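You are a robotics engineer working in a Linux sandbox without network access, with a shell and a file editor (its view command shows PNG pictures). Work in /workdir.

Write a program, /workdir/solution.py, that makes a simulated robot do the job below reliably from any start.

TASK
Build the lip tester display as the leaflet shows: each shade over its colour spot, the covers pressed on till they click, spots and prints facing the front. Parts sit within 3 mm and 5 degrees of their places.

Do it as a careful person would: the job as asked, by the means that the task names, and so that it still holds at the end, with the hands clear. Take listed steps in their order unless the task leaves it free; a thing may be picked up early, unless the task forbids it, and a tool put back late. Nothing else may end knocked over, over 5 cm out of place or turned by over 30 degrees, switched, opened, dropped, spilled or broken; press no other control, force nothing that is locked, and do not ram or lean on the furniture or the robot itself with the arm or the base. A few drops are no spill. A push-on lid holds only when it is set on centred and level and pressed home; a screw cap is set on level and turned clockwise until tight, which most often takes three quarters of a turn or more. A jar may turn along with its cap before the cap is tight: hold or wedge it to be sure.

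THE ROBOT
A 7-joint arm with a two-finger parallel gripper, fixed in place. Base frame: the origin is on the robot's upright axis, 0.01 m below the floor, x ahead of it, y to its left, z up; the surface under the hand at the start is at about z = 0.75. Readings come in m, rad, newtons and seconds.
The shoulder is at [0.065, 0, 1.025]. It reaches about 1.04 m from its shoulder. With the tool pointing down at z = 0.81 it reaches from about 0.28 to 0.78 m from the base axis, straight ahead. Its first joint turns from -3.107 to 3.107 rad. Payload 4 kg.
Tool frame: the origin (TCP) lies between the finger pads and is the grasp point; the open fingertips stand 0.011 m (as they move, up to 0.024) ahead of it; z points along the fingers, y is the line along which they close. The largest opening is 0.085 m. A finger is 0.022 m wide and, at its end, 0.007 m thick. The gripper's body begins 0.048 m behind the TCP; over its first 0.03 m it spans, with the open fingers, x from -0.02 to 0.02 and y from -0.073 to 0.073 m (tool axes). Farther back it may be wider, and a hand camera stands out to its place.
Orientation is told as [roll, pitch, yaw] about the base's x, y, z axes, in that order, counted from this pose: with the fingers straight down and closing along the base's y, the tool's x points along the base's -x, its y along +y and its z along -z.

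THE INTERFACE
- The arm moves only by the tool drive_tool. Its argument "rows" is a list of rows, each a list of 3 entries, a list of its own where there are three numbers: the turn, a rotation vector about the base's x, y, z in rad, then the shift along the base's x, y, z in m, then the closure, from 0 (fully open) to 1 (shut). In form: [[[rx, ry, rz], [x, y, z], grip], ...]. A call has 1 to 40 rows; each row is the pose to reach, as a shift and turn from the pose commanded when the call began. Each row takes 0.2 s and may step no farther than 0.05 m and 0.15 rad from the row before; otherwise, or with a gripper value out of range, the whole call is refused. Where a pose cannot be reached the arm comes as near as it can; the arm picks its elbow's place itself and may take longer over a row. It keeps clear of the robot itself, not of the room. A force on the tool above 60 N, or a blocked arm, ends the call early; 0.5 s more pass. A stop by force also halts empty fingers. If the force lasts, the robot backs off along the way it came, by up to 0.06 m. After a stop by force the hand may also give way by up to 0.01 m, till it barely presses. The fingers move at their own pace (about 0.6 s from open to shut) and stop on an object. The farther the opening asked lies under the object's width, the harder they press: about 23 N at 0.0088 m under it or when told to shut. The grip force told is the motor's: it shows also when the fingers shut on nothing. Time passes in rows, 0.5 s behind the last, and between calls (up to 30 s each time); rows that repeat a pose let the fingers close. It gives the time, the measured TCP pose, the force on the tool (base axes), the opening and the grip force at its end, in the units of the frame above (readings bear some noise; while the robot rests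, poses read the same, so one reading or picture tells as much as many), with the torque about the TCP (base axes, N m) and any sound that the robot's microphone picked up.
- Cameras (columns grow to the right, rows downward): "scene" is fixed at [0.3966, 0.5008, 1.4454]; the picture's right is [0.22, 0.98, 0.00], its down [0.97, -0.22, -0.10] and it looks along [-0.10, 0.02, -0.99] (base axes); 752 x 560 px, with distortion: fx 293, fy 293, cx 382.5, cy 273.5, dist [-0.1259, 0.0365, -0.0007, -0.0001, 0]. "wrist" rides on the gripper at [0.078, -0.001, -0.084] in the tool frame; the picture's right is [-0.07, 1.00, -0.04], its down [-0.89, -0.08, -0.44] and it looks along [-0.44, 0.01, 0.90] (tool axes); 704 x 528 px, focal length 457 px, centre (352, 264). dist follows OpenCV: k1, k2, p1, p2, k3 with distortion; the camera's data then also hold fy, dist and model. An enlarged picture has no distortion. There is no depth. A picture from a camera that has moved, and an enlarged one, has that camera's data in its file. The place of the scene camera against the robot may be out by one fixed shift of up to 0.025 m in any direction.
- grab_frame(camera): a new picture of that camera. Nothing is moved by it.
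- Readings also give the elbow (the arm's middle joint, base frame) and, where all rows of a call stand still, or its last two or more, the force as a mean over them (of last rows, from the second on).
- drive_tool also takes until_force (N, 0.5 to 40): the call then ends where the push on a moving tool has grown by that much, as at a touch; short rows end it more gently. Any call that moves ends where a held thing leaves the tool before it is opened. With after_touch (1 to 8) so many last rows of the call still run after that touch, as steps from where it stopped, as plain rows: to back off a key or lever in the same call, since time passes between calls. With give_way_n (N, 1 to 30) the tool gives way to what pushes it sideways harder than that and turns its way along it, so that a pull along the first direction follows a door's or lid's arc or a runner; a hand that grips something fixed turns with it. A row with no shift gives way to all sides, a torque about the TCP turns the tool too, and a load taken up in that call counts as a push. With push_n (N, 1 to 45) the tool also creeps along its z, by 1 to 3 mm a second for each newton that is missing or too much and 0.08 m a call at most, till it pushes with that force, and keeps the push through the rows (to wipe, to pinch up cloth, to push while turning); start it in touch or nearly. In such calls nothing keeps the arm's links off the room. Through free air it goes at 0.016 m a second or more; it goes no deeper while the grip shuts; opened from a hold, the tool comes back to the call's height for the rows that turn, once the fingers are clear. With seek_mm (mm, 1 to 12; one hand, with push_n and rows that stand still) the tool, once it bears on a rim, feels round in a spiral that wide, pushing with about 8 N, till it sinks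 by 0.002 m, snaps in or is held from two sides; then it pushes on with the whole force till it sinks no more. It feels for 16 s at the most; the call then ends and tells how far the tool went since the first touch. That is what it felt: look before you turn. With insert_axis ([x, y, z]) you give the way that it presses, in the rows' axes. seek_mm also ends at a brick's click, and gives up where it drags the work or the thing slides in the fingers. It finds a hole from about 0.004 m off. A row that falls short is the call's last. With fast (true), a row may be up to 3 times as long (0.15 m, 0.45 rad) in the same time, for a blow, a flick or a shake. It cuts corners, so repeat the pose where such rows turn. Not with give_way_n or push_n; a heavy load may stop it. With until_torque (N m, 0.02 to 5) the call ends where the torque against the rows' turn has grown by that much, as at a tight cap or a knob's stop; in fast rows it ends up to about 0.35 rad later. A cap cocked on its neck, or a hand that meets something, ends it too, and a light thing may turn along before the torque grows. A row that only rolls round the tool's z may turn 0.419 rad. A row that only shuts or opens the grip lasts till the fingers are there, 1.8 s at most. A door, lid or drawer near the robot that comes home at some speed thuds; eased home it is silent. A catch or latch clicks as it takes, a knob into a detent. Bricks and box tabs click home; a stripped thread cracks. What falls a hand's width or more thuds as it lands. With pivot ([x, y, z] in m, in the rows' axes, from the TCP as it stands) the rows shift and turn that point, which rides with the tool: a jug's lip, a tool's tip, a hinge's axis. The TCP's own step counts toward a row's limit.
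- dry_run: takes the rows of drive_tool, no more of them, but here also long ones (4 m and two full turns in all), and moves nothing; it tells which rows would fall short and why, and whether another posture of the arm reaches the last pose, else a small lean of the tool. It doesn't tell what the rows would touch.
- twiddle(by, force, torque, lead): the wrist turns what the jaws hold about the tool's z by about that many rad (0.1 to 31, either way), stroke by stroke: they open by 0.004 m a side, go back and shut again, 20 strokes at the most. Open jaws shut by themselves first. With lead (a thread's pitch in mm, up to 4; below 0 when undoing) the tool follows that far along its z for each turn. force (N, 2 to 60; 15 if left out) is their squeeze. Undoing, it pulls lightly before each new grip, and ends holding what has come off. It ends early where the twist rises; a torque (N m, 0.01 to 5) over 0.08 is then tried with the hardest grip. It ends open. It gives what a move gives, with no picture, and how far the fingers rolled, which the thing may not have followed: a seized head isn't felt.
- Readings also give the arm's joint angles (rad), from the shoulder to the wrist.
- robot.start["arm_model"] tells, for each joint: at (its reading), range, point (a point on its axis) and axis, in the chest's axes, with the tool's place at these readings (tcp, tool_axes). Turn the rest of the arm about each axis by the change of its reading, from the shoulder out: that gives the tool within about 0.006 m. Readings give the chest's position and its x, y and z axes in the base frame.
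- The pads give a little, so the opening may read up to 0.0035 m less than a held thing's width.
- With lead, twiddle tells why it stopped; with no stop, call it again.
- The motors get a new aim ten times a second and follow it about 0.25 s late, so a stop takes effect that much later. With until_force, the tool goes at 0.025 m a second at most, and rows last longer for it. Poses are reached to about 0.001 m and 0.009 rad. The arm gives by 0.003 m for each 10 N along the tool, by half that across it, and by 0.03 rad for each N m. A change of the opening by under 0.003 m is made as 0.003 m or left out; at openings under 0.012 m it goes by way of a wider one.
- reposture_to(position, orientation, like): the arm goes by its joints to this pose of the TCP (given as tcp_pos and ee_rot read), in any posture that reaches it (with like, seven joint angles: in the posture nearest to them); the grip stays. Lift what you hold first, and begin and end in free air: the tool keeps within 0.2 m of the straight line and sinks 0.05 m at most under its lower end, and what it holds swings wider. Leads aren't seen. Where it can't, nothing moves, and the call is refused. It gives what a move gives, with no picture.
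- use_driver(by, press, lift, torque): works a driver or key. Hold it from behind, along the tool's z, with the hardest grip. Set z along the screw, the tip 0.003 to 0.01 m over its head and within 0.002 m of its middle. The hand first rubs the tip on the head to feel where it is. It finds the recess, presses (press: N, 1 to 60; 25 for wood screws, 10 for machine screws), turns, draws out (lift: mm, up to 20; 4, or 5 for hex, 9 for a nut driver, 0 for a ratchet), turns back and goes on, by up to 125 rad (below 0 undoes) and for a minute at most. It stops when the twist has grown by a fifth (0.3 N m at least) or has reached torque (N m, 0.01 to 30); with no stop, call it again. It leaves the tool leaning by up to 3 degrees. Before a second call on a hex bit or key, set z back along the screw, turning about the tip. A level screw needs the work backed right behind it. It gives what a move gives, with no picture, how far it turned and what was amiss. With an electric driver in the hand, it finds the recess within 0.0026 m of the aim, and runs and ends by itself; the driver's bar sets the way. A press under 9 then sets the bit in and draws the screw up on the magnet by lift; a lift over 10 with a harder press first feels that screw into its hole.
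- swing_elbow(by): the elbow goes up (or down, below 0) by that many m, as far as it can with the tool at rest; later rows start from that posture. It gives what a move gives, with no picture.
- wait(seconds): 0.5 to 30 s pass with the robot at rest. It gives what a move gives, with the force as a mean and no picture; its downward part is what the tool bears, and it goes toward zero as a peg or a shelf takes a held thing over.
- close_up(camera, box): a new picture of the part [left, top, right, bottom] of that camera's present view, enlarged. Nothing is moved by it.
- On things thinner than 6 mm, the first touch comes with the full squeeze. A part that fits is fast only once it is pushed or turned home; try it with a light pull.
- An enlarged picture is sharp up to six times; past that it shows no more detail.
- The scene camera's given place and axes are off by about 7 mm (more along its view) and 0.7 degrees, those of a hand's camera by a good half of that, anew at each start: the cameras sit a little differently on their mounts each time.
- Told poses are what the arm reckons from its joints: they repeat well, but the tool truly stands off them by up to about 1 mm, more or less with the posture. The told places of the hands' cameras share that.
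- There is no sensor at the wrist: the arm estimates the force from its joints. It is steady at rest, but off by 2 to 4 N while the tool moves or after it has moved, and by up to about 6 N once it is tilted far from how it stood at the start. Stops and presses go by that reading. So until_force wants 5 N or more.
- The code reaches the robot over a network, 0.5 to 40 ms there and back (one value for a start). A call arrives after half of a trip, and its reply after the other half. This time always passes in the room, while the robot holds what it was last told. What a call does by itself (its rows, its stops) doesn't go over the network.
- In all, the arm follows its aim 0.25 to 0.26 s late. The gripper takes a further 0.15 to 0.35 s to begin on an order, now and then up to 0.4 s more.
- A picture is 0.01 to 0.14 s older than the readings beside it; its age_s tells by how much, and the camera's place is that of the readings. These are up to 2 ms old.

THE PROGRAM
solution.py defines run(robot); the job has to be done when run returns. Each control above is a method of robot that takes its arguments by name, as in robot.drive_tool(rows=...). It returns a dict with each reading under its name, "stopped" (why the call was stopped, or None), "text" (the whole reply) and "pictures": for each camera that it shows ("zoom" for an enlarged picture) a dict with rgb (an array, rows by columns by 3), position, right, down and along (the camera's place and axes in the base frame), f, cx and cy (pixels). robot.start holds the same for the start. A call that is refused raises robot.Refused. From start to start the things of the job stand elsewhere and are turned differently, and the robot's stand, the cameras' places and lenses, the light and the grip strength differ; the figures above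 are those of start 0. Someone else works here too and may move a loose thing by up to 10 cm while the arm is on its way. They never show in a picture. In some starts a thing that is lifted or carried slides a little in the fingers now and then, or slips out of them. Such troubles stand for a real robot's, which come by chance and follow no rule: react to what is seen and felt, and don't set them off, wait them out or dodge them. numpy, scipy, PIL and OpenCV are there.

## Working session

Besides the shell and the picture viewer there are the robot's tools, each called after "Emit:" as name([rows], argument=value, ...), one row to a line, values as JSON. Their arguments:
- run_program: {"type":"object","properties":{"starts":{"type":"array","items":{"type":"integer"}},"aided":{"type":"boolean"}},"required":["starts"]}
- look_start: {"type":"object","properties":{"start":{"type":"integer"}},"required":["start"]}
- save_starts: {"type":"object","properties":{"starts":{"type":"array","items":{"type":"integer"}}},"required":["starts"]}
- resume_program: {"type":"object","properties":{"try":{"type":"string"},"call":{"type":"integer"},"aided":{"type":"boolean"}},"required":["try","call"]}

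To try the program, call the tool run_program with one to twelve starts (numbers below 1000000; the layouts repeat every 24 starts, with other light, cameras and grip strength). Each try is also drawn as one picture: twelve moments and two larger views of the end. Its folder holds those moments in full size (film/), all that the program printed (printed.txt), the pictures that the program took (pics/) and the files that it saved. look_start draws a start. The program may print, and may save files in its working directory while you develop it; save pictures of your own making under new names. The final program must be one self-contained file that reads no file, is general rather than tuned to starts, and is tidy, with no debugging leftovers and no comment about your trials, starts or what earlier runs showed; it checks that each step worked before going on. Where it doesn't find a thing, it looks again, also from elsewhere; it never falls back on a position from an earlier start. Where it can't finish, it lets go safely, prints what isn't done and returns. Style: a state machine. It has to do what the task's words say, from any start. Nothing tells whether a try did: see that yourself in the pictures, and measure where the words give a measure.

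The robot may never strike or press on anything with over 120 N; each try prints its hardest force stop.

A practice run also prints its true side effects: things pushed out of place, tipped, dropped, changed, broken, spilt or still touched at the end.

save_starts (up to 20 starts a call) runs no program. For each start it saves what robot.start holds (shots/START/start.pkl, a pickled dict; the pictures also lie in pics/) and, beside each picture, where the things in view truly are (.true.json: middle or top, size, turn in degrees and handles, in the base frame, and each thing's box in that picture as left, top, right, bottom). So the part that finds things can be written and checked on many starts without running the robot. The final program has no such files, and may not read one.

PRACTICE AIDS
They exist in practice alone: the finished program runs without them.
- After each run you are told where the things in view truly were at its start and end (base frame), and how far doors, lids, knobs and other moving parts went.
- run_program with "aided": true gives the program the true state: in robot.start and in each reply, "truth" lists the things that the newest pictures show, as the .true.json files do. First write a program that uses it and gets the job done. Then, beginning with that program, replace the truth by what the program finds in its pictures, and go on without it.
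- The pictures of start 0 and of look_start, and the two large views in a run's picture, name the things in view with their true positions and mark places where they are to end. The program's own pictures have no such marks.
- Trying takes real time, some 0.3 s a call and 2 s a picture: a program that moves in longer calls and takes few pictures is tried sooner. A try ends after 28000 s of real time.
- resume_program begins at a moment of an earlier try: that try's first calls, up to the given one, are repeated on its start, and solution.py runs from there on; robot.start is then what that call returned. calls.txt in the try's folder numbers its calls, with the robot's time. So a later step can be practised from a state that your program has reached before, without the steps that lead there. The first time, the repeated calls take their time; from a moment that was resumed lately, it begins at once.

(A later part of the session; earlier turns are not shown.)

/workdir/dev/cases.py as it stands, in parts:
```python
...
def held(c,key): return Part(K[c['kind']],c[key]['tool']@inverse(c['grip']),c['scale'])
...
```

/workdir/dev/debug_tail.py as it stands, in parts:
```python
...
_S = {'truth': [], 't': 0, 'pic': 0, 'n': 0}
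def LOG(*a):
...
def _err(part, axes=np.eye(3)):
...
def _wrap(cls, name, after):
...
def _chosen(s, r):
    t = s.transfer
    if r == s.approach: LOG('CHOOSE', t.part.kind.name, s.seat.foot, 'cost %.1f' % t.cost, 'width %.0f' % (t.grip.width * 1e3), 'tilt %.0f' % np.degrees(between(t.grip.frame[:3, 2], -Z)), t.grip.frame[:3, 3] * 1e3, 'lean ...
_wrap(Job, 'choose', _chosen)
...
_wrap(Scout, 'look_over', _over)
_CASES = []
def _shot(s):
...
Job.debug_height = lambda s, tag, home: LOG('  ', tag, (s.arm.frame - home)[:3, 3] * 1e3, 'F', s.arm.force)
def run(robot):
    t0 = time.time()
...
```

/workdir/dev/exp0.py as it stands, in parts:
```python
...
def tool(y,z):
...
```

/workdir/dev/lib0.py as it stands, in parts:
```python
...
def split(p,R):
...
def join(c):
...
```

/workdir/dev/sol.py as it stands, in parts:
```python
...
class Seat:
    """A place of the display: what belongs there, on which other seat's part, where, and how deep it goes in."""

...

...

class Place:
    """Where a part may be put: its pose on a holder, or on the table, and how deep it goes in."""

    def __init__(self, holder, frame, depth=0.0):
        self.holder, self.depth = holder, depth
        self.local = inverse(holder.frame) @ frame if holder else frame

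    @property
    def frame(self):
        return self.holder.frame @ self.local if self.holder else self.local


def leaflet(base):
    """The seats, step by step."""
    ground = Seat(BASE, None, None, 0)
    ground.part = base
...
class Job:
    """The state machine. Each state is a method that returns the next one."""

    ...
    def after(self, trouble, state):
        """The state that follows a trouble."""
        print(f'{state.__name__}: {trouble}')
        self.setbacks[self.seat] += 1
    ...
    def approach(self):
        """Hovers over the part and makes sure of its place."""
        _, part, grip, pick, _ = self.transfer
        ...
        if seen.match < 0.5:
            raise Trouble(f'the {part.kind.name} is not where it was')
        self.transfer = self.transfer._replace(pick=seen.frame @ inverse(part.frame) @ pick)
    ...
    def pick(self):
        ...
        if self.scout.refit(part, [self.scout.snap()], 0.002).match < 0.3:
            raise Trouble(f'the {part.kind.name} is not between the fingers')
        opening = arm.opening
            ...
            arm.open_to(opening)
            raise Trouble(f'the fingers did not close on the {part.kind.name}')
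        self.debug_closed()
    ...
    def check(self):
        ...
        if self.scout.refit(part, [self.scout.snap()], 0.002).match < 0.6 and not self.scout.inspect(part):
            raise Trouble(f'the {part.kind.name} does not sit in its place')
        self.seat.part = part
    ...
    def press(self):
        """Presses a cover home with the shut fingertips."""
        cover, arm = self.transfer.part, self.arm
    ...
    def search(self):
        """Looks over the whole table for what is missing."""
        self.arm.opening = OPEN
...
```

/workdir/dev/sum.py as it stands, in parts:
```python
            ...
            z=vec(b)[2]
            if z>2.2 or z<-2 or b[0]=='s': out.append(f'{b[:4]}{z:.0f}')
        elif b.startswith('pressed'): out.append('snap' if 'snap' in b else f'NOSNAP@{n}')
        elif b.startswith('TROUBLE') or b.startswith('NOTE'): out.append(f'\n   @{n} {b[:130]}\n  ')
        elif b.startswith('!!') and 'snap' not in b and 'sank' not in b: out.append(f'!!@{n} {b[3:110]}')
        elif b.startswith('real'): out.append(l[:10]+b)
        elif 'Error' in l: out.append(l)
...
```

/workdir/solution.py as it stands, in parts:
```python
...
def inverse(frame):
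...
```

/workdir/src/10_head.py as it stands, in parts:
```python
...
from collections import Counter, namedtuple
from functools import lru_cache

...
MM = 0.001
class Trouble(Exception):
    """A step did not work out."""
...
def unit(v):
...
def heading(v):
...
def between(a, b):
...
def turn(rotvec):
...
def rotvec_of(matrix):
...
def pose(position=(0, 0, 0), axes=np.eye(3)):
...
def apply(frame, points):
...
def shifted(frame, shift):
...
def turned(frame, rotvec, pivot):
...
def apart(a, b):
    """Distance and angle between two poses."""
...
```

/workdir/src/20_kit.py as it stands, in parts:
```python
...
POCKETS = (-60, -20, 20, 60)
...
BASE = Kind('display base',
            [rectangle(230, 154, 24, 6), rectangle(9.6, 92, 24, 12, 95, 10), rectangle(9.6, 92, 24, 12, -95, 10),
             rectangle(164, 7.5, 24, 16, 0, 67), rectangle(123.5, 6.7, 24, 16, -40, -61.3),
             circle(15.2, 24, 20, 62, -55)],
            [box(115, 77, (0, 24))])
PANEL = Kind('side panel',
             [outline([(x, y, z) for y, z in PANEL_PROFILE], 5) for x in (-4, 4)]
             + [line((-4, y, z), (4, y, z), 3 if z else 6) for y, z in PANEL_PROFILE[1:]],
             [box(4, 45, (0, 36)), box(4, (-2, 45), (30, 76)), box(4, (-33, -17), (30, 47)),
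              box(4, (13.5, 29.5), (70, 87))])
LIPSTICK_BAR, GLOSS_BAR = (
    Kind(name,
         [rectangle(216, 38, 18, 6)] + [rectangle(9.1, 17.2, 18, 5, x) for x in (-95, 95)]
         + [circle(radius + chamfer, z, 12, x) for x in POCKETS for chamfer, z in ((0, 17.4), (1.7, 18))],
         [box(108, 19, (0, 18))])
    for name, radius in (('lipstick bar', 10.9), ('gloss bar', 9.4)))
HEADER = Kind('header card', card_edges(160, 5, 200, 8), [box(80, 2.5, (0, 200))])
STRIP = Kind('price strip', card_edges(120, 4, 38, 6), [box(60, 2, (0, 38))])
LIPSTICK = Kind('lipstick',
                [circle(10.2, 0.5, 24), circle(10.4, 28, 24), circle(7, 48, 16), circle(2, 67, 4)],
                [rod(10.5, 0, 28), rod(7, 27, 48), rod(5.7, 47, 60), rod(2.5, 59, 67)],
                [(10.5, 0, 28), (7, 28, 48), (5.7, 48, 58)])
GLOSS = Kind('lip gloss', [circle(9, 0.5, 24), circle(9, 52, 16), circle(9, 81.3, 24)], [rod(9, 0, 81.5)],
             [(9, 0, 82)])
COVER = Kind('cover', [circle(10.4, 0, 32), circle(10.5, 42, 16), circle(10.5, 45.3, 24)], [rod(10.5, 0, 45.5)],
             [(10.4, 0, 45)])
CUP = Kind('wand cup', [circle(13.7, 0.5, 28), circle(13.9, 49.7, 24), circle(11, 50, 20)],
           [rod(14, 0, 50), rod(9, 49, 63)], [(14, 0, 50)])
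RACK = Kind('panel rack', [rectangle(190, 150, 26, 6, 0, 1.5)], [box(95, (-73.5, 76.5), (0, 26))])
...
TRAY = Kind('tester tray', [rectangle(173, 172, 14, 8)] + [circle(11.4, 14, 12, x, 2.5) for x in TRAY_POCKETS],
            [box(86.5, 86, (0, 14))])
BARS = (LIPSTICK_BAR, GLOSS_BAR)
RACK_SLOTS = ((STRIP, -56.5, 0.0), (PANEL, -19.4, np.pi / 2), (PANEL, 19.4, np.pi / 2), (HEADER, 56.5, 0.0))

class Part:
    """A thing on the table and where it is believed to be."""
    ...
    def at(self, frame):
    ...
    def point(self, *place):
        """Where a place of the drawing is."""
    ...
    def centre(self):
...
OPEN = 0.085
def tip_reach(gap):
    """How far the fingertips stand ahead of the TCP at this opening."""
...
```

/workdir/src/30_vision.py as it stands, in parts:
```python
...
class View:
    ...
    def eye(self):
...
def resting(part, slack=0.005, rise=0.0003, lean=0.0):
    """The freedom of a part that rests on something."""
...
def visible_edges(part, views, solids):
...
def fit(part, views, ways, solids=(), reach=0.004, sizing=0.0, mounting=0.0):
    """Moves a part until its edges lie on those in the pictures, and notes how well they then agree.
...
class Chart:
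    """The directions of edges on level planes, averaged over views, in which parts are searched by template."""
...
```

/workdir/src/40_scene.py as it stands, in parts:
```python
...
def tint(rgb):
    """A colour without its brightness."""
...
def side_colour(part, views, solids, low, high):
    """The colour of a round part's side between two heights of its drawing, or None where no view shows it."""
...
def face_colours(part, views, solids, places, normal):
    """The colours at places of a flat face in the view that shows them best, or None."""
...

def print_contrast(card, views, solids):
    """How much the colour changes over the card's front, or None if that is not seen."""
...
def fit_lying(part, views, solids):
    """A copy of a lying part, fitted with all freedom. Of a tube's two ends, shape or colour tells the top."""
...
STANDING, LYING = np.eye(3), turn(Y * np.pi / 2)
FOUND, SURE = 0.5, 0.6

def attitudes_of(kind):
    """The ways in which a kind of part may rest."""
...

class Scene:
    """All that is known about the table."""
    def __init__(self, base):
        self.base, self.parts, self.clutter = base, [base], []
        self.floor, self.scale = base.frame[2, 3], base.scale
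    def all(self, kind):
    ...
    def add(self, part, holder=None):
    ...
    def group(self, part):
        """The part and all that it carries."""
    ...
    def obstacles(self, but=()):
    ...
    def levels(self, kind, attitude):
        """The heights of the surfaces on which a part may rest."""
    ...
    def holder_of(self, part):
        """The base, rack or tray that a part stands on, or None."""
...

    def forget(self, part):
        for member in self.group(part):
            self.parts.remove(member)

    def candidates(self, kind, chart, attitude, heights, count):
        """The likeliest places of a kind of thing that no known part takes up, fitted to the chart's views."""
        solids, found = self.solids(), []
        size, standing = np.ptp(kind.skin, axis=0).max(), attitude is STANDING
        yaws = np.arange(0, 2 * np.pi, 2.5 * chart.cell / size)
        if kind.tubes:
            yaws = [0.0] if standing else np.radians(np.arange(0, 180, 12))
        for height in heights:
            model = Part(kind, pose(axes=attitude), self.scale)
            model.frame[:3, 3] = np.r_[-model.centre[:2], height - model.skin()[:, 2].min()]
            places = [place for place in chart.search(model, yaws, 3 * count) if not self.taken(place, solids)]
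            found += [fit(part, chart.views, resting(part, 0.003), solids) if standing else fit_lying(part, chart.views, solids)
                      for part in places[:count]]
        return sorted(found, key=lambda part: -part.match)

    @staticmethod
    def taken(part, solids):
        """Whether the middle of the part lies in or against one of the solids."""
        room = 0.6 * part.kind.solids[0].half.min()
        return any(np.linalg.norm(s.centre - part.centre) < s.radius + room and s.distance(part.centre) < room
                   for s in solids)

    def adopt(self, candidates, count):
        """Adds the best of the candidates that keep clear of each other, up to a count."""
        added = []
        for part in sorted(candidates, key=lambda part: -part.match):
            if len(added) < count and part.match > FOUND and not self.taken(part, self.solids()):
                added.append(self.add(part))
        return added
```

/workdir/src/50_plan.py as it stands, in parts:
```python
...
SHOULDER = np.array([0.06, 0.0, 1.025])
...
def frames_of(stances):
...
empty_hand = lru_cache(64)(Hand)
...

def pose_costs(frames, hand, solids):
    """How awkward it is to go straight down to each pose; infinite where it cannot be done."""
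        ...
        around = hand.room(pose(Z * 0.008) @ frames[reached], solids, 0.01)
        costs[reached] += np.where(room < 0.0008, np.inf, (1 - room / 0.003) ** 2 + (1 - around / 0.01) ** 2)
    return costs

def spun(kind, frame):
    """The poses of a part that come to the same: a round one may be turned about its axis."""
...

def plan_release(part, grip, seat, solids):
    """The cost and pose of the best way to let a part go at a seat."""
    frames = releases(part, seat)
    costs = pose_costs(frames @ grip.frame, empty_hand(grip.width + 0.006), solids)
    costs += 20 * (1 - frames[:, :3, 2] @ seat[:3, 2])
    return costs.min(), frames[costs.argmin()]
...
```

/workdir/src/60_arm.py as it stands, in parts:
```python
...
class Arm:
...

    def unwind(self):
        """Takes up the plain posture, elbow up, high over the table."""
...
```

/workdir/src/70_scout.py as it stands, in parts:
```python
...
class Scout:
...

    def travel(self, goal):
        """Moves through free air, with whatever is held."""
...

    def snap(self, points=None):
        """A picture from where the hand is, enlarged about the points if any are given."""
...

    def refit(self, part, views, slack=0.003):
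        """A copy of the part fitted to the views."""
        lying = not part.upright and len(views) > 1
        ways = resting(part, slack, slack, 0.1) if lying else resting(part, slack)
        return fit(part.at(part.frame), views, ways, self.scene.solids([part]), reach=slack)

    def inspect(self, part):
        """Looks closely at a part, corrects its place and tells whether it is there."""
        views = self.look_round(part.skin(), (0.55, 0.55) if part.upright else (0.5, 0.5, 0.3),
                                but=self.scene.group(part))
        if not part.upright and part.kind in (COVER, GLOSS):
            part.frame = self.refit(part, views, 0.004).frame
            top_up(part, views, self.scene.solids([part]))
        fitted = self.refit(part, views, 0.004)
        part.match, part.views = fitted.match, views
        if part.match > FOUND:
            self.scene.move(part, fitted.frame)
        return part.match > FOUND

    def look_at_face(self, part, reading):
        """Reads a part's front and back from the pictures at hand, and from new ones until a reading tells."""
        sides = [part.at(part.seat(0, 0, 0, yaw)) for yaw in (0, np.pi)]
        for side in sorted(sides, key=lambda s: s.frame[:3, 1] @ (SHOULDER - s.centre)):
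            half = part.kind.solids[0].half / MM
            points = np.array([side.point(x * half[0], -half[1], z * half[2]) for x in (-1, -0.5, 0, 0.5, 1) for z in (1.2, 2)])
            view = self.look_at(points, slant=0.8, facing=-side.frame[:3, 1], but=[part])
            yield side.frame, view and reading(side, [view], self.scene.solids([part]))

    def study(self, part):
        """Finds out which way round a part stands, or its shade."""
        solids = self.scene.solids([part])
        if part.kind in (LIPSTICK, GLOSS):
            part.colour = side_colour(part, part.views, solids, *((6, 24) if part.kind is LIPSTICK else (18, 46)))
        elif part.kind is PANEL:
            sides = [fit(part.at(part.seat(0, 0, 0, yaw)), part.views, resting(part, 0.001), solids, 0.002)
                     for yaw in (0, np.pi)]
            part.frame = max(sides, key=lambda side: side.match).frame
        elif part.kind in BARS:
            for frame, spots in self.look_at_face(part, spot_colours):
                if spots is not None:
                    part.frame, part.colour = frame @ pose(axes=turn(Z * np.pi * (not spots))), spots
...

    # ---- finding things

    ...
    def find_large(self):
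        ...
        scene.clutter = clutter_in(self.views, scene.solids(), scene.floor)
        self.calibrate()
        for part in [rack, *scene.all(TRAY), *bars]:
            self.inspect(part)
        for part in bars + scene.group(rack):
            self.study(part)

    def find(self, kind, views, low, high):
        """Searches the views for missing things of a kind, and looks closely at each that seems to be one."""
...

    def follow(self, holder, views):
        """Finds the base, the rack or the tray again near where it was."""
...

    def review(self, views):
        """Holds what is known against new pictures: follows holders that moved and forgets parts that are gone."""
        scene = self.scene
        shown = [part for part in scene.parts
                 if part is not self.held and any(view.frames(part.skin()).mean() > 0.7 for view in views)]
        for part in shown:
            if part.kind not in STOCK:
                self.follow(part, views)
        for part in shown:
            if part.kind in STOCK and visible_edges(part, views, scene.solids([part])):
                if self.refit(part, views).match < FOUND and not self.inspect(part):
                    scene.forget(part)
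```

View /tmp/p.png

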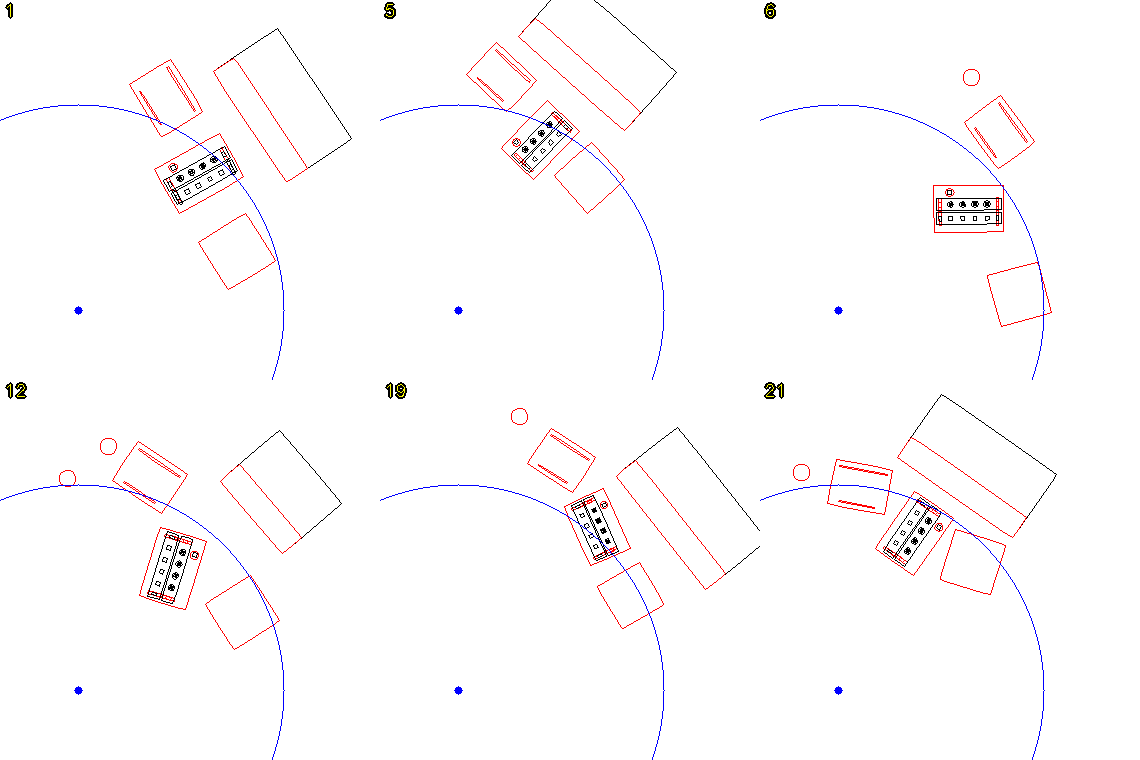

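```bash
cd /workdir && python3 - <<'EOF'
p='src/50_plan.py'; s=open(p).read()
a=s.index("def pose_costs("); b=s.index("def spun(")
s=s[:a]+'''def crowding(frames, hand, solids):
    """How tight it is for the hand at each pose; infinite where it would touch something."""
    room, around = hand.room(frames, solids, 0.003), hand.room(pose(Z * 0.008) @ frames, solids, 0.01)
    return np.where(room < 0.0008, np.inf, (1 - room / 0.003) ** 2 + (1 - around / 0.01) ** 2)


def pose_costs(frames, hand, solids):
    """How awkward it is to go straight down to each pose; infinite where it cannot be done."""
    costs = ease(frames)
    reached = np.isfinite(costs)
    if reached.any():
        costs[reached] += crowding(frames[reached], hand, solids)
    return costs


'''+s[b:]
s+='''

def plan_press(part, solids):
    """The pose in which the shut fingertips rest on the top of a round part, or None."""
    touches = []
    for tilt in np.linspace(-0.3, 0.3, 7):
        axes = tilted_tool(Y, tilt)
        corner = np.array([-0.009 * np.sign(round(axes[2, 0], 6)), 0, tip_reach(0)])
        touches.append(pose(part.point(0, 0, part.kind.height / MM)) @ SPINS @ pose(-axes @ corner, axes))
    frames = np.vstack(touches)
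    costs = pose_costs(frames, empty_hand(0), solids) + 30 * (1 + frames[:, 2, 2])
    return frames[costs.argmin()] if np.isfinite(costs).any() else None


# ---------------------------------------------------------------- sliding a holder

SLIDE_GAP, SLIDE_STEP = 0.072, 0.01

# The tool's poses, a step apart, with the sides of its open fingers against a holder or a part in it.
Slide = namedtuple('Slide', 'holder frames')


def finger_rests(part, side):
    """Tool poses with both open fingers just clear of the front (-1) or the back (1) of a part."""
    _, depth, height = part.kind.solids[0].half * part.scale
    for flip, tilt in itertools.product((1, -1), np.radians(np.arange(-36, 37, 6))):
        axes = tilted_tool(X * flip, tilt)
        outward = axes[:, 0] * np.sign(axes[1, 0] * side)
        hooked = axes[1, 2] * side > 0
        bite = 0.012 if hooked else 0.008
        corner = np.array([0, side * (depth + 0.003 + hooked * bite * abs(np.tan(tilt))), 2 * height - bite])
        yield part.frame @ pose(corner + 0.011 * outward - tip_reach(SLIDE_GAP) * axes[:, 2], axes)


def plan_slide(holder, handle, side, drawback, steps, scene):
    """The best slide of a holder by one side of a handle, or None if none is worth it.

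    The drawback is a function of the holder's motion. Paths are arcs along which two fingers push without slipping.
    """
    others, hand, found = scene.obstacles(scene.group(holder)), empty_hand(SLIDE_GAP), []
    skin, ahead = holder.skin()[::3], -side * handle.frame[:3, 1]

    def room(motion):
        return min(solid.distance(apply(motion, skin)).min() for solid in others[:-1])

    needed = min(room(np.eye(4)) - 0.001, 0.015)
    for skew, curve in itertools.product((0, -0.2, 0.2, -0.4, 0.4), (0, -1.2, 1.2, -2.4, 2.4)):
        step = shifted(turned(np.eye(4), Z * curve * SLIDE_STEP, holder.centre), turn(Z * skew) @ ahead * SLIDE_STEP)
        path = [np.eye(4)]
        while len(path) <= steps and room(path[-1] @ step) > needed:
            path = path + [path[-1] @ step]
            found.append((drawback(path[-1]) + 0.5 + 0.04 * len(path) * (1 + abs(skew) + abs(curve) / 6), path))
    rests = np.array(list(finger_rests(handle, side)))
    first = pose_costs(rests, hand, scene.obstacles()) + 2 * (1 + rests[:, 2, 2])
    for cost, path in sorted(found, key=lambda entry: entry[0])[:40]:
        costs = first + pose_costs(path[-1] @ rests, hand, others)
        if cost < drawback(np.eye(4)) and np.isfinite(costs).any():
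            return Slide(holder, np.array(path) @ rests[costs.argmin()])
    return None


def reach_drawback(demands):
    """Each demand is tool poses that ride with a holder and their costs; one pose of each has to be in reach."""
    def drawback(motion):
        return sum(np.min(costs + ease(motion @ frames), initial=10) for frames, costs in demands)
    return drawback


def pick_demand(part, seat, solids):
    grips = list(grips_on(part))
    return (np.array([part.frame @ grip.frame for grip in grips]),
            np.array([grip.cost + plan_release(part, grip, seat, solids)[0] for grip in grips]))


def seat_demand(part, solids):
    grips = list(grips_on(part))
    frames = np.vstack([releases(part, part.frame)[::3] @ grip.frame for grip in grips])
    costs = np.repeat([grip.cost for grip in grips], len(frames) // len(grips))
    return frames, costs + crowding(frames, empty_hand(grips[0].width + 0.006), solids)
'''
open(p,'w').write(s)

p='src/60_arm.py'; s=open(p).read()
s=s.replace('''    def unwind(self):''','''    def raise_elbow(self):
        if abs(self.joints[2]) > 0.9:
            with suppress(self.robot.Refused):
                self.note(self.robot.swing_elbow(by=0.3))

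    def unwind(self):''')
open(p,'w').write(s)
p='src/10_head.py'; s=open(p).read()
s=s.replace("from functools","from contextlib import suppress\nfrom functools")
open(p,'w').write(s)

p='src/40_scene.py'; s=open(p).read()
s=s.replace("FOUND, SURE = 0.5, 0.6","FOUND = 0.5")
s=s.replace("self.base, self.parts, self.clutter = base, [base], []","self.base, self.parts, self.clutter, self.vacant = base, [base], [], []")
s=s.replace('''class Scene:''','''class Place:
    """Where a part may be put: its pose on a holder, or on the table, and how deep it goes in."""

    def __init__(self, holder, frame, depth=None):
        self.holder, self.local, self.depth = holder, frame, depth or 0.0
        if holder:
            self.local = inverse(holder.frame) @ frame
            self.depth = depth or max(0.0, holder.kind.height * holder.scale - self.local[2, 3])

    @property
    def frame(self):
        return self.holder.frame @ self.local if self.holder else self.local


class Scene:''')
s=s.replace('''    def forget(self, part):
        for member in self.group(part):
            self.parts.remove(member)
''','''    def forget(self, part):
        self.parts = [other for other in self.parts if other not in self.group(part)]

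    def lift(self, part):
        """Notes that a part has left its place."""
        if not part.holder:
            self.vacant += [part.point(x, 0, 0) for x in (-60, 0, 60)] if part.kind in BARS else [part.centre]
        part.holder = None

    def stops(self, part):
        """Places where a part can be put down for a new grip."""
        if part.kind in (PANEL, HEADER, STRIP):
            rack = self.all(RACK)[0]
            slots = [(rack, (0, y, 5), yaw) for kind, y, yaw in RACK_SLOTS if kind is part.kind]
            slots += [(self.base, foot, 0.0) for kind, foot in BASE_SLOTS if kind is part.kind]
            places = [Place(holder, holder.seat(*foot, yaw + half)) for holder, foot, yaw in slots for half in (0, np.pi)]
        else:
            attitudes = (STANDING, LYING.T) if part.kind.tubes and part.kind is not CUP else (STANDING, turn(Z * np.pi / 2))
            places = [Place(None, self.laid(part.kind, turn(Z * heading(spot - SHOULDER)) @ attitude, spot, self.floor).frame)
                      for spot in self.vacant for attitude in attitudes]
        others = [solid for other in self.parts if other is not part for solid in other.solids()] + self.clutter

        def free(place):
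            skin = part.at(place.frame).skin()
            skin = skin[skin[:, 2] > self.floor + 0.035] if place.holder else skin
            return all(solid.distance(skin).min() > (0.002 if place.holder else 0.025) for solid in others)

        return sorted(filter(free, places), key=lambda place: abs(np.linalg.norm(place.frame[:2, 3]) - 0.55))

    def laid(self, kind, attitude, spot, height):
        """A part that rests in this attitude on a surface, with its middle over a spot."""
        part = Part(kind, pose(axes=attitude), self.scale)
        return part.at(pose(np.r_[spot[:2] - part.centre[:2], height - part.skin()[:, 2].min()], attitude))
''')
s=s.replace('''            model = Part(kind, pose(axes=attitude), self.scale)
            model.frame[:3, 3] = np.r_[-model.centre[:2], height - model.skin()[:, 2].min()]
''','''            model = self.laid(kind, attitude, np.zeros(2), height)
''')
open(p,'w').write(s)
p='src/20_kit.py'; s=open(p).read()
s=s.replace("""RACK_SLOTS = (""","""BASE_SLOTS = ((PANEL, (-95, 10, 8)), (PANEL, (95, 10, 8)), (CUP, (62, -55, 8)), (STRIP, (-40, -61.5, 8)),
              (HEADER, (0, 67, 8)))
RACK_SLOTS = (""").replace("-40, -61.3","-40, -61.5")
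open(p,'w').write(s)

p='src/70_scout.py'; s=open(p).read()
a=s.index("    def travel("); b=s.index("    def snap(")
s=s[:a]+'''    def moving(self, move, *arguments, **options):
        """Makes a move of the arm; what is held goes along."""
        start, gap = self.arm.frame, self.arm.gap
        arrived = move(*arguments, **options)
        if self.held:
            self.held.frame = self.arm.frame @ inverse(start) @ self.held.frame
            if self.arm.gap < 0.6 * gap:
                part, self.held = self.held, None
                self.scene.forget(part)
                raise Trouble(f'the {part.kind.name} slipped out of the fingers')
        return arrived

    def travel(self, goal):
        """Moves through free air."""
        for attempt in range(3):
            way = self.way_to(goal)
            if way is None:
                raise Trouble('there is no free way')
            arrived = self.moving(self.arm.follow, way, 0.8 if self.held or attempt else 1.0)
            self.moving(self.arm.raise_elbow)
            if arrived:
                return
            if attempt and not self.held:
                self.arm.unwind()
        raise Trouble('the arm does not get there')

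'''+s[b:]
a=s.index("    def refit("); b=s.index("    # ---- finding things")
s=s[:a]+'''    def refit(self, part, views, slack=0.003):
        """A copy of the part fitted to the views."""
        solids = self.scene.solids([part])
        if not part.upright and len(views) > 1:
            return fit_lying(part, views, solids)
        return fit(part.at(part.frame), views, resting(part, slack), solids, reach=slack)

    def inspect(self, part):
        """Looks closely at a part and corrects its place. False if the pictures show that it is not there."""
        views = self.look_round(part.skin(), (0.55, 0.55) if part.upright else (0.5, 0.5, 0.3),
                                but=self.scene.group(part))
        fitted = self.refit(part, views, 0.004)
        part.match, part.views = fitted.match, views
        if part.match > FOUND:
            self.scene.move(part, fitted.frame)
        return part.match > FOUND or not visible_edges(part, views, self.scene.solids([part]))

    def read_faces(self, part, reading):
        """Looks at a part's front and back in turn, the nearer one first. Gives its pose for each, and the reading."""
        sides = [part.at(part.seat(0, 0, 0, yaw)) for yaw in (0, np.pi)]
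        for side in sorted(sides, key=lambda s: s.frame[:3, 1] @ (SHOULDER - s.centre)):
            half = part.kind.solids[0].half / MM
            points = np.array([side.point(*half * (x, -1, z)) for x in np.linspace(-1, 1, 5) for z in (1.2, 2)])
            view = self.look_at(points, slant=0.8, facing=-side.frame[:3, 1], but=[part])
            yield side.frame, reading(side, [view] if view else part.views, self.scene.solids([part]))

    def study(self, part):
        """Finds out which way round a part stands, and its shade or those of its spots."""
        solids, about = self.scene.solids([part]), pose(axes=turn(Z * np.pi))
        if part.kind in (LIPSTICK, GLOSS):
            part.colour = side_colour(part, part.views, solids, *((6, 24) if part.kind is LIPSTICK else (18, 46)))
        elif part.kind is PANEL:
            sides = [fit(part.at(frame), part.views, resting(part, 0.001), solids, 0.002)
                     for frame in (part.frame, part.frame @ about)]
            part.frame = max(sides, key=lambda side: side.match).frame
        elif part.kind in BARS:
            for frame, spots in self.read_faces(part, spot_colours):
                if spots is not None:
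                    part.frame, part.colour = frame if spots else frame @ about, spots or None
                if spots:
                    break
        elif part.kind in (HEADER, STRIP):
            for frame, contrast in self.read_faces(part, print_contrast):
                if contrast is not None:
                    part.frame = frame if contrast > 0.085 else frame @ about
                    break

'''+s[b:]
s=s.replace('''        for part in bars + scene.group(rack):
            self.study(part)
''','''        if len(bars) == 2:
            for part, kind in zip(sorted(bars, key=lambda bar: -top_brightness(bar, self.views)), BARS):
                part.kind = kind
        for part in [rack, *scene.all(TRAY), *bars]:
            self.inspect(part)
        for part in bars + scene.group(rack):
            self.study(part)
''').replace('''        self.calibrate()
        for part in [rack, *scene.all(TRAY), *bars]:
            self.inspect(part)
''','''        self.calibrate()
''')
a=s.index("    def find(self"); b=s.index("    def follow(")
s=s[:a]+'''    def find(self, kind, views, low, high, sure=0.72):
        """Searches the views for missing things of a kind, and looks closely at each that seems to be one."""
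        scene, chart = self.scene, Chart(views, low, high, 0.002 if kind.tubes else 0.003)
        for attitude in attitudes_of(kind):
            if len(scene.all(kind)) >= STOCK[kind]:
                return
            count, misses = 100 if kind is LIPSTICK and attitude is STANDING else 20 if kind.tubes else 5, 0
            for part in scene.candidates(kind, chart, attitude, scene.levels(kind, attitude), count):
                if len(scene.all(kind)) >= STOCK[kind] or part.match < sure - 0.32 or misses == 3:
                    break
                if not scene.taken(part, scene.solids()):
                    self.inspect(scene.add(part, scene.holder_of(part)))
                    if part.match > sure:
                        self.study(part)
                    else:
                        scene.forget(part)
                        misses += 1

'''+s[b:]
a=s.index("    def review(")
s=s[:a]+'''    def review(self, views):
        """Holds what is known against new pictures: follows holders that moved and forgets parts that are gone."""
        scene = self.scene
        shown = [part for part in scene.parts
                 if part is not self.held and any(view.frames(part.skin()).mean() > 0.7 for view in views)]
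        for part in shown:
            if part.kind not in STOCK:
                self.follow(part, views)
        bearing = [part.holder for part in scene.parts]
        if any(part.kind in BARS and part.holder is scene.base for part in scene.parts):
            bearing += scene.all(PANEL)
        for part in shown:
            if part.kind in STOCK and part not in bearing and visible_edges(part, views, scene.solids([part])):
                if self.refit(part, views).match < FOUND and not self.inspect(part):
                    scene.forget(part)
'''
open(p,'w').write(s)
p='src/40_scene.py'; s=open(p).read()
s=s.replace('''def print_contrast(''','''def top_brightness(bar, views):
    colours = face_colours(bar, views, (), [(x, y, 18) for x in (-80, -40, 0, 40, 80) for y in (-12, 12)], Z)
    return 0.0 if colours is None else np.percentile(colours.sum(1), 30)


def print_contrast(''')
open(p,'w').write(s)
EOF
cat > src/80_job.py <<'EOF'
# ---------------------------------------------------------------- the job

TRIES = 12
LEEWAY = 0.041


class Seat:
    """A place of the display: what belongs there, on which other seat's part, where, and how deep it goes in."""

    def __init__(self, kind, below, foot, depth=0, spot=None):
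        self.kind, self.below, self.foot, self.depth, self.spot = kind, below, foot, depth, spot
        self.part = None

    @property
    def filled(self):
        """The part that is there, or one as it will be."""
        return self.part or Part(self.kind, self.place.frame, self.below.filled.scale)

    @property
    def place(self):
        holder = self.below.filled
        return Place(holder, holder.seat(*self.foot), self.depth * MM * holder.scale)

    def holds(self, part):
        """Whether a part is at this seat."""
        distance, angle = apart(part.frame, self.place.frame)
        return distance < 0.004 and (between(part.axis, Z) if part.kind.tubes else angle) < 0.07


def leaflet(base):
    """The seats, step by step."""
    ground = Seat(BASE, None, None)
    ground.part = base
    left, right, cup, strip, header = (Seat(kind, ground, foot) for kind, foot in BASE_SLOTS)
    low, high = Seat(LIPSTICK_BAR, ground, (0, -15, 44), 12), Seat(GLOSS_BAR, ground, (0, 31.5, 84), 12)
    lipsticks, glosses = ([Seat(kind, bar, (x, 0, 5), spot=spot) for spot, x in enumerate(POCKETS)]
                          for kind, bar in ((LIPSTICK, low), (GLOSS, high)))
    covers = [Seat(COVER, lipstick, (0, 0, 28), 22) for lipstick in lipsticks]
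    return [[left, right], [low], [high], lipsticks, glosses, covers, [cup], [strip], [header]]


class Job:
    """The state machine. Each state is a method that returns the next one."""

    def __init__(self, robot):
        self.arm = Arm(robot)
        self.scout = Scout(self.arm)
        self.scene = self.seat = self.place = self.origin = self.transfer = self.stroke = self.hover = None
        self.steps, self.tries, self.homes = [], Counter(), {}
        self.parking, self.misses = False, 0

    @property
    def seats(self):
        return list(itertools.chain(*self.steps))

    def run(self):
        state = self.survey
        while state:
            try:
                state = state()
            except (Trouble, self.arm.robot.Refused) as trouble:
                state = self.after(trouble, state)
        missing = Counter(seat.kind.name for seat in self.seats if not seat.part)
        if self.steps and not missing:
            print('The display is built.')
        else:
            print('Not done:', ', '.join(f'{count} x {name}' for name, count in missing.items()) or 'the whole display')

    def after(self, trouble, state):
        """The state that follows a trouble."""
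        print(f'{state.__name__}: {trouble}')
        self.tries[self.seat] += 1
        if state == self.finish:
            return None
        if self.tries[self.seat] > (TRIES if self.steps else 2):
            return self.finish
        return self.recover if self.steps else self.survey

    # ---- finding out what to do

    def survey(self):
        """Finds everything on the table."""
        scout = self.scout
        self.arm.unwind()
        scout.scene = None
        scout.views = scout.survey(0.1 * self.tries[None])
        scout.find_base()
        scout.find_large()
        scene = self.scene = scout.scene
        tray = scene.all(TRAY)[0]
        scout.views += scout.look_over(tray.centre, 0.15, (0.0, 0.5, 0.5))
        for kind in (GLOSS, CUP, LIPSTICK, COVER):
            area = (tray.centre - 0.25, tray.centre + 0.25) if kind in (GLOSS, COVER) else WORK_AREA
            scout.find(kind, scout.views, *area)
        self.steps = leaflet(scene.base)
        return self.choose

    def choose(self):
        """Picks the next seat of the leaflet, and a part and a grip for it."""
        scene, self.transfer = self.scene, None
        for seat in self.seats:
            seat.part = seat.part if seat.part in scene.parts else None
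        step = next((step for step in self.steps if not all(seat.part for seat in step)), [])
        seats = sorted((seat for seat in step if not seat.part),
                       key=lambda seat: -np.linalg.norm(seat.place.frame[:3, 3] - SHOULDER))
        self.seat = seats[0] if seats else None
        self.tries[self.seat] += 1
        if self.tries[self.seat] > TRIES:
            return self.finish
        if not seats:
            return self.tidy
        loose = [part for part in scene.all(self.seat.kind) if part not in [seat.part for seat in step]]
        if len(loose) < len(seats):
            return self.search
        self.stroke = self.better_reach(len(seats) == len(step))
        if self.stroke:
            return self.slide
        pairs = self.matches(seats, loose)
        for seat, part in pairs:
            if seat.holds(part):
                self.seat, self.transfer, part.holder = seat, Transfer(0, part, None, None, None), seat.below.part
                return self.press if part.kind is COVER else self.check
        return self.approach if self.plan_direct(seats, pairs) or self.plan_regrip(pairs) else self.search

    def matches(self, seats, loose):
        """The pairs of a seat and a part that may go there: a shade goes over its spot."""
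        if self.seat.spot is None:
            return list(itertools.product(seats, loose))
        bar = self.seat.below.part
        if bar.colour is None:
            bar.colour = next((spots for frame, spots in self.scout.read_faces(bar, spot_colours)
                               if spots and frame[:3, 1] @ bar.frame[:3, 1] > 0), None)
        for part in loose:
            if part.colour is None and self.scout.inspect(part):
                self.scout.study(part)
        if any(part.colour is None for part in [bar, *loose]):
            raise Trouble('the shades cannot be told')
        spots = tint([bar.colour[seat.spot] for seat in seats])
        unlike = ((spots[:, None] - tint([part.colour for part in loose])) ** 2).sum(2)
        return [(seats[i], loose[j]) for i, j in zip(*linear_sum_assignment(unlike))]

    def transfer_of(self, part, start, goal):
        plan = plan_transfer(part.at(start), goal, self.scene.obstacles([part]), self.scene.floor)
        return plan and plan._replace(part=part)

    def plan_direct(self, seats, pairs):
        for seat in seats:
            plans = [self.transfer_of(part, part.frame, seat.place.frame) for other, part in pairs if other is seat]
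            if any(plans):
                self.seat, self.place, self.parking = seat, seat.place, False
                self.transfer = min(filter(None, plans), key=lambda plan: plan.cost)
                return True
        return False

    def plan_regrip(self, pairs):
        """Plans to put a part down where it can be taken with a grip that suits its seat."""
        for seat, part in pairs:
            found = []
            for place in self.scene.stops(part)[:10]:
                first = self.transfer_of(part, part.frame, place.frame)
                second = first and self.transfer_of(part, place.frame, seat.place.frame)
                if second:
                    found.append((first.cost + second.cost, first, place))
            if found:
                _, self.transfer, self.place = min(found, key=lambda entry: entry[0])
                self.parking = True
                return True
        print(f'choose: no grip brings a {self.seat.kind.name} to its place')
        return False

    # ---- moving the rack and the base

    def strayed(self, holder, motion=np.eye(4)):
        """Whether a holder, after this motion, is too far from where it belongs."""
        distance, angle = apart(motion @ holder.frame, self.homes.get(holder, holder.frame))
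        return distance > LEEWAY or angle > 0.4

    def better_reach(self, fresh):
        """A slide that brings the cards in the rack, or the last seats of the display, well within reach."""
        scene, kind = self.scene, self.seat.kind
        last = [seat for seat in self.seats if seat.kind in (CUP, STRIP, HEADER)]
        if kind is STRIP and scene.all(STRIP)[0].holder in scene.all(RACK):
            holder, handles, steps, penalty = scene.all(RACK)[0], scene.all(STRIP), 28, 0.7
            demands = [pick_demand(part, seat.place.frame, scene.obstacles(scene.group(holder)))
                       for seat in last for part in scene.group(holder) if part.kind is seat.kind]
        elif kind is LIPSTICK and fresh:
            holder, handles, steps, penalty = scene.base, [scene.base, *scene.all(LIPSTICK_BAR)], 4, np.inf
            built = [scene.base] + [seat.filled for seat in self.seats if seat not in last]
            demands = [seat_demand(seat.filled, [solid for part in built for solid in part.solids()]) for seat in last]
            if reach_drawback(demands)(np.eye(4)) < 10:
                return None
        else:
            return None

        def drawback(motion):
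            return reach_drawback(demands)(motion) + (penalty if self.strayed(holder, motion) else 0)

        plans = (plan_slide(holder, handle, np.sign(handle.frame[:2, 1] @ (handle.centre - SHOULDER)[:2]), drawback, steps, scene)
                 for handle in handles)
        return next(filter(None, plans), None)

    def slide(self):
        """Slides a holder a short way with the sides of the open fingers, and looks where it got to."""
        arm, holder, frames = self.arm, self.stroke.holder, self.stroke.frames[:9]
        arm.opening = SLIDE_GAP
        self.scout.travel(shifted(frames[0], Z * HOVER))
        if self.scout.refit(holder, [self.scout.snap()]).match > 0.4:
            self.homes.setdefault(holder, holder.frame)
            self.hover = arm.frame
            arm.line_to(frames[0], 0.005, until_force=8)
            if apart(arm.frame, frames[0])[0] < 0.005:
                arm.line_to(frames[-1], 0.004, until_force=25)
                self.scene.move(holder, min(frames, key=lambda f: apart(f, arm.frame)) @ inverse(frames[0]) @ holder.frame)
                arm.shift(unit((frames[0] - frames[-1])[:3, 3]) * 0.004, 0.004)
            self.rise()
        self.scout.follow(holder, self.scout.look_over(holder.centre, 0.14, (0.3, 0.5)))
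        return self.choose

    def tidy(self):
        """Pushes the rack back if it was pulled far, and looks the finished display over."""
        scene, rack = self.scene, self.scene.all(RACK)[0]
        if self.strayed(rack):
            def drawback(motion):
                return np.linalg.norm(np.divide(apart(motion @ rack.frame, self.homes[rack]), (0.01, 0.1)))

            side = np.sign(rack.frame[:3, 1] @ (rack.frame - self.homes[rack])[:3, 3])
            self.stroke = plan_slide(rack, rack, side, drawback, 28, scene)
            if self.stroke:
                return self.slide
            print('tidy: the rack cannot be pushed back')
        self.arm.opening = OPEN
        self.scout.review(self.scout.look_over(scene.base.centre, 0.16, (0.2, 0.5)))
        return self.finish if all(seat.part in scene.parts for seat in self.seats) else self.choose

    # ---- bringing a part to its place

    def approach(self):
        """Hovers over the part and makes sure of its place."""
        _, part, grip, pick, _ = self.transfer
        self.arm.opening = opening_at(pick, grip.width, self.scene.obstacles([part]))
        self.scout.travel(shifted(pick, Z * HOVER))
        seen = self.scout.refit(part, [self.scout.snap()], 0.002)
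        if seen.match < 0.5:
            raise Trouble(f'the {part.kind.name} is not where it was')
        self.transfer = self.transfer._replace(pick=seen.frame @ inverse(part.frame) @ pick)
        part.frame = seen.frame
        return self.pick

    def pick(self):
        _, part, grip, pick, _ = self.transfer
        arm, opening, self.hover = self.arm, self.arm.opening, shifted(pick, Z * HOVER)
        arm.line_to(self.hover, 0.005)
        arm.line_to(pick, 0.005, until_force=8)
        if apart(arm.frame, pick)[0] > 0.003:
            raise Trouble(f'the fingers met something on their way to the {part.kind.name}')
        if self.scout.refit(part, [self.scout.snap()], 0.002).match < 0.4:
            raise Trouble(f'the {part.kind.name} is not between the fingers')
        arm.open_to(0)
        if not -0.004 < arm.gap - grip.width < 0.0025 or arm.gap < 0.001:
            arm.open_to(opening)
            raise Trouble(f'the fingers did not close on the {part.kind.name}')
        self.origin, self.misses = Place(part.holder, part.frame), 0
        self.scene.lift(part)
        self.scout.held, part.frame = part, arm.frame @ inverse(grip.frame)
        self.rise()
        return self.carry

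    def carry(self):
        """Takes the part over its place, as it now sits in the fingers."""
        part, grip = self.transfer.part, self.transfer.grip
        grip = grip._replace(frame=inverse(part.frame) @ self.arm.frame)
        cost, release = plan_release(part, grip, self.place.frame, self.scene.obstacles([part]), lenient=True)
        if not np.isfinite(cost):
            self.misses += 2
            raise Trouble(f'the {part.kind.name} cannot be set down as it is held')
        self.transfer = self.transfer._replace(grip=grip, release=inverse(self.place.frame) @ release)
        self.scout.travel(shifted(release @ grip.frame, Z * HOVER))
        return self.align

    def align(self):
        """Looks at the part in the fingers and at its place."""
        _, part, grip, _, release = self.transfer
        view, holder, target = self.scout.snap(), self.place.holder, self.place.frame @ release
        part.frame = fit_held(part, view, self.arm.frame).frame
        distance, angle = apart(part.frame, self.arm.frame @ inverse(grip.frame))
        if distance > 0.004 or angle > 0.08:
            raise Trouble(f'the {part.kind.name} has slid in the fingers')
        if holder:
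            seen = self.scout.refit(holder, [view])
            if seen.match > 0.55:
                target = seen.frame @ inverse(holder.frame) @ target
            elif not self.misses:
                raise Trouble(f'the {holder.kind.name} is not seen where it was')
        self.transfer = self.transfer._replace(release=target)
        return self.insert

    def insert(self):
        """Lowers the part till it bears, and feels for the opening if it bears on the rim."""
        part, target, arm, move = self.transfer.part, self.transfer.release, self.arm, self.scout.moving
        home = target @ inverse(part.frame) @ arm.frame
        leaning, self.hover = between(target[:3, 2], self.place.frame[:3, 2]) > 0.05, shifted(home, Z * HOVER)
        depth = 0.005 if leaning else self.place.depth
        move(arm.line_to, shifted(self.hover, -Z * 0.005), 0.005)
        if move(arm.line_to, shifted(home, Z * (depth + 0.004)), 0.005, until_force=8):
            move(arm.line_to, shifted(home, -Z * (0 if leaning else 0.009)), 0.002, until_force=10 if depth else 6)
        limit = max(0.5 * depth, 0.004)
        if limit < (arm.frame - home)[2, 3] < depth + 0.008 and depth > 0.005:
            move(arm.seek)
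        part.frame = fit_held(part, self.scout.snap(), arm.frame).frame
        miss = (part.frame - target)[:3, 3]
        if miss[2] > limit or depth and (np.hypot(*miss[:2]) > 0.007 or between(part.axis, target[:3, 2]) > 0.15):
            raise Trouble(f'the {part.kind.name} does not go into its place')
        return self.release

    def release(self):
        part, width = self.transfer.part, self.transfer.grip.width
        self.arm.open_to(min(width + 0.009, opening_at(self.arm.frame, width, self.scene.obstacles([part]))))
        self.scout.held, part.frame, part.holder = None, self.place.frame, self.place.holder
        self.rise()
        return self.review if self.parking else self.press if part.kind is COVER else self.check

    def press(self):
        """Presses a cover home with the shut fingertips."""
        cover, arm = self.transfer.part, self.arm
        top = plan_press(cover, self.scene.obstacles([cover, cover.holder]))
        if top is None:
            raise Trouble('the fingertips cannot get onto the cover')
        arm.opening = 0
        self.scout.travel(shifted(top, Z * 0.035))
        if self.scout.refit(cover, [self.scout.snap()]).match < 0.45 and not self.scout.inspect(cover):
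            raise Trouble('the cover is not on its lipstick')
        self.scout.travel(shifted(top, Z * 0.02))
        self.hover, rest = shifted(top, Z * 0.04), arm.force[2]
        arm.sounds.clear()
        arm.line_to(shifted(top, -Z * 0.006), 0.003, until_force=8)
        pushed = 0.0
        while not arm.sounds and arm.force[2] - rest < 45 and pushed < 0.04 and (arm.frame - top)[2, 3] > -0.004:
            arm.shift(-Z * 0.004, 0.0021)
            pushed += 0.004
        home = 'snap' in arm.sounds or abs((arm.frame - top)[2, 3] + 0.001) < 0.0015 and self.tries[self.seat] > 2
        arm.shift(Z * pushed, 0.008)
        self.rise()
        if not home:
            raise Trouble('the cover did not click')
        return self.check

    def check(self):
        part, scout = self.transfer.part, self.scout
        if scout.refit(part, [scout.snap()]).match < 0.7 and not (scout.inspect(part) and self.seat.holds(part)):
            raise Trouble(f'the {part.kind.name} does not sit in its place')
        self.seat.part = part
        return self.choose

    def rise(self):
        """Goes straight back up from among the things."""
        hover, self.hover = self.hover, None
        if hover is not None:
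            self.scout.moving(self.arm.shift, Z * (hover - self.arm.frame)[2, 3], 0.009)

    # ---- after a trouble

    def recover(self):
        """Gets the hand clear. What it holds is tried again, and then put down for a new grip."""
        scout = self.scout
        self.rise()
        if not scout.held:
            return self.review
        self.misses += 1
        if self.misses > 2:
            places = [self.origin] + self.scene.stops(scout.held)
            self.place, self.parking = places[(self.misses // 3 - 1) % len(places)], True
        holder = self.scene.holder_of(scout.held.at(self.place.frame))
        if holder:
            scout.follow(holder, scout.look_over(holder.centre, 0.18, (0.0, 0.5)))
        return self.carry

    def review(self):
        """Looks again at the part that was last handled and at all that is round it."""
        scout, scene = self.scout, self.scene
        self.arm.opening = OPEN
        if self.transfer:
            part = self.transfer.part
            views = scout.look_over(part.centre, 0.17, (0.0, 0.5, 0.5))
            scout.review(views)
            if part in scene.parts and not (scout.inspect(part) and (part.holder or part.match > 0.8)):
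                scene.forget(part)
            for kind in STOCK:
                scout.find(kind, views, part.centre - 0.3, part.centre + 0.3)
        return self.choose

    def search(self):
        """Looks over the whole table for what is missing."""
        self.arm.opening, tries = OPEN, self.tries[self.seat]
        self.tries[self.seat] += 2
        views = self.scout.survey(0.05 * (1 + tries % 4))
        self.scout.review(views)
        for kind in STOCK:
            self.scout.find(kind, views, *WORK_AREA, sure=max(0.72 - 0.02 * tries, 0.6))
        return self.choose

    def finish(self):
        """Sets down what is still held where it was taken, and lifts the hand clear."""
        self.rise()
        if self.scout.held:
            pick, width = self.transfer.pick, self.transfer.grip.width
            with suppress(Trouble):
                self.scout.travel(shifted(pick, Z * HOVER))
            self.hover = self.arm.frame
            self.arm.shift(Z * (self.scene.floor - self.arm.frame[2, 3]), 0.004, until_force=6)
            self.arm.open_to(width + 0.009)
            self.scout.held = None
            self.rise()
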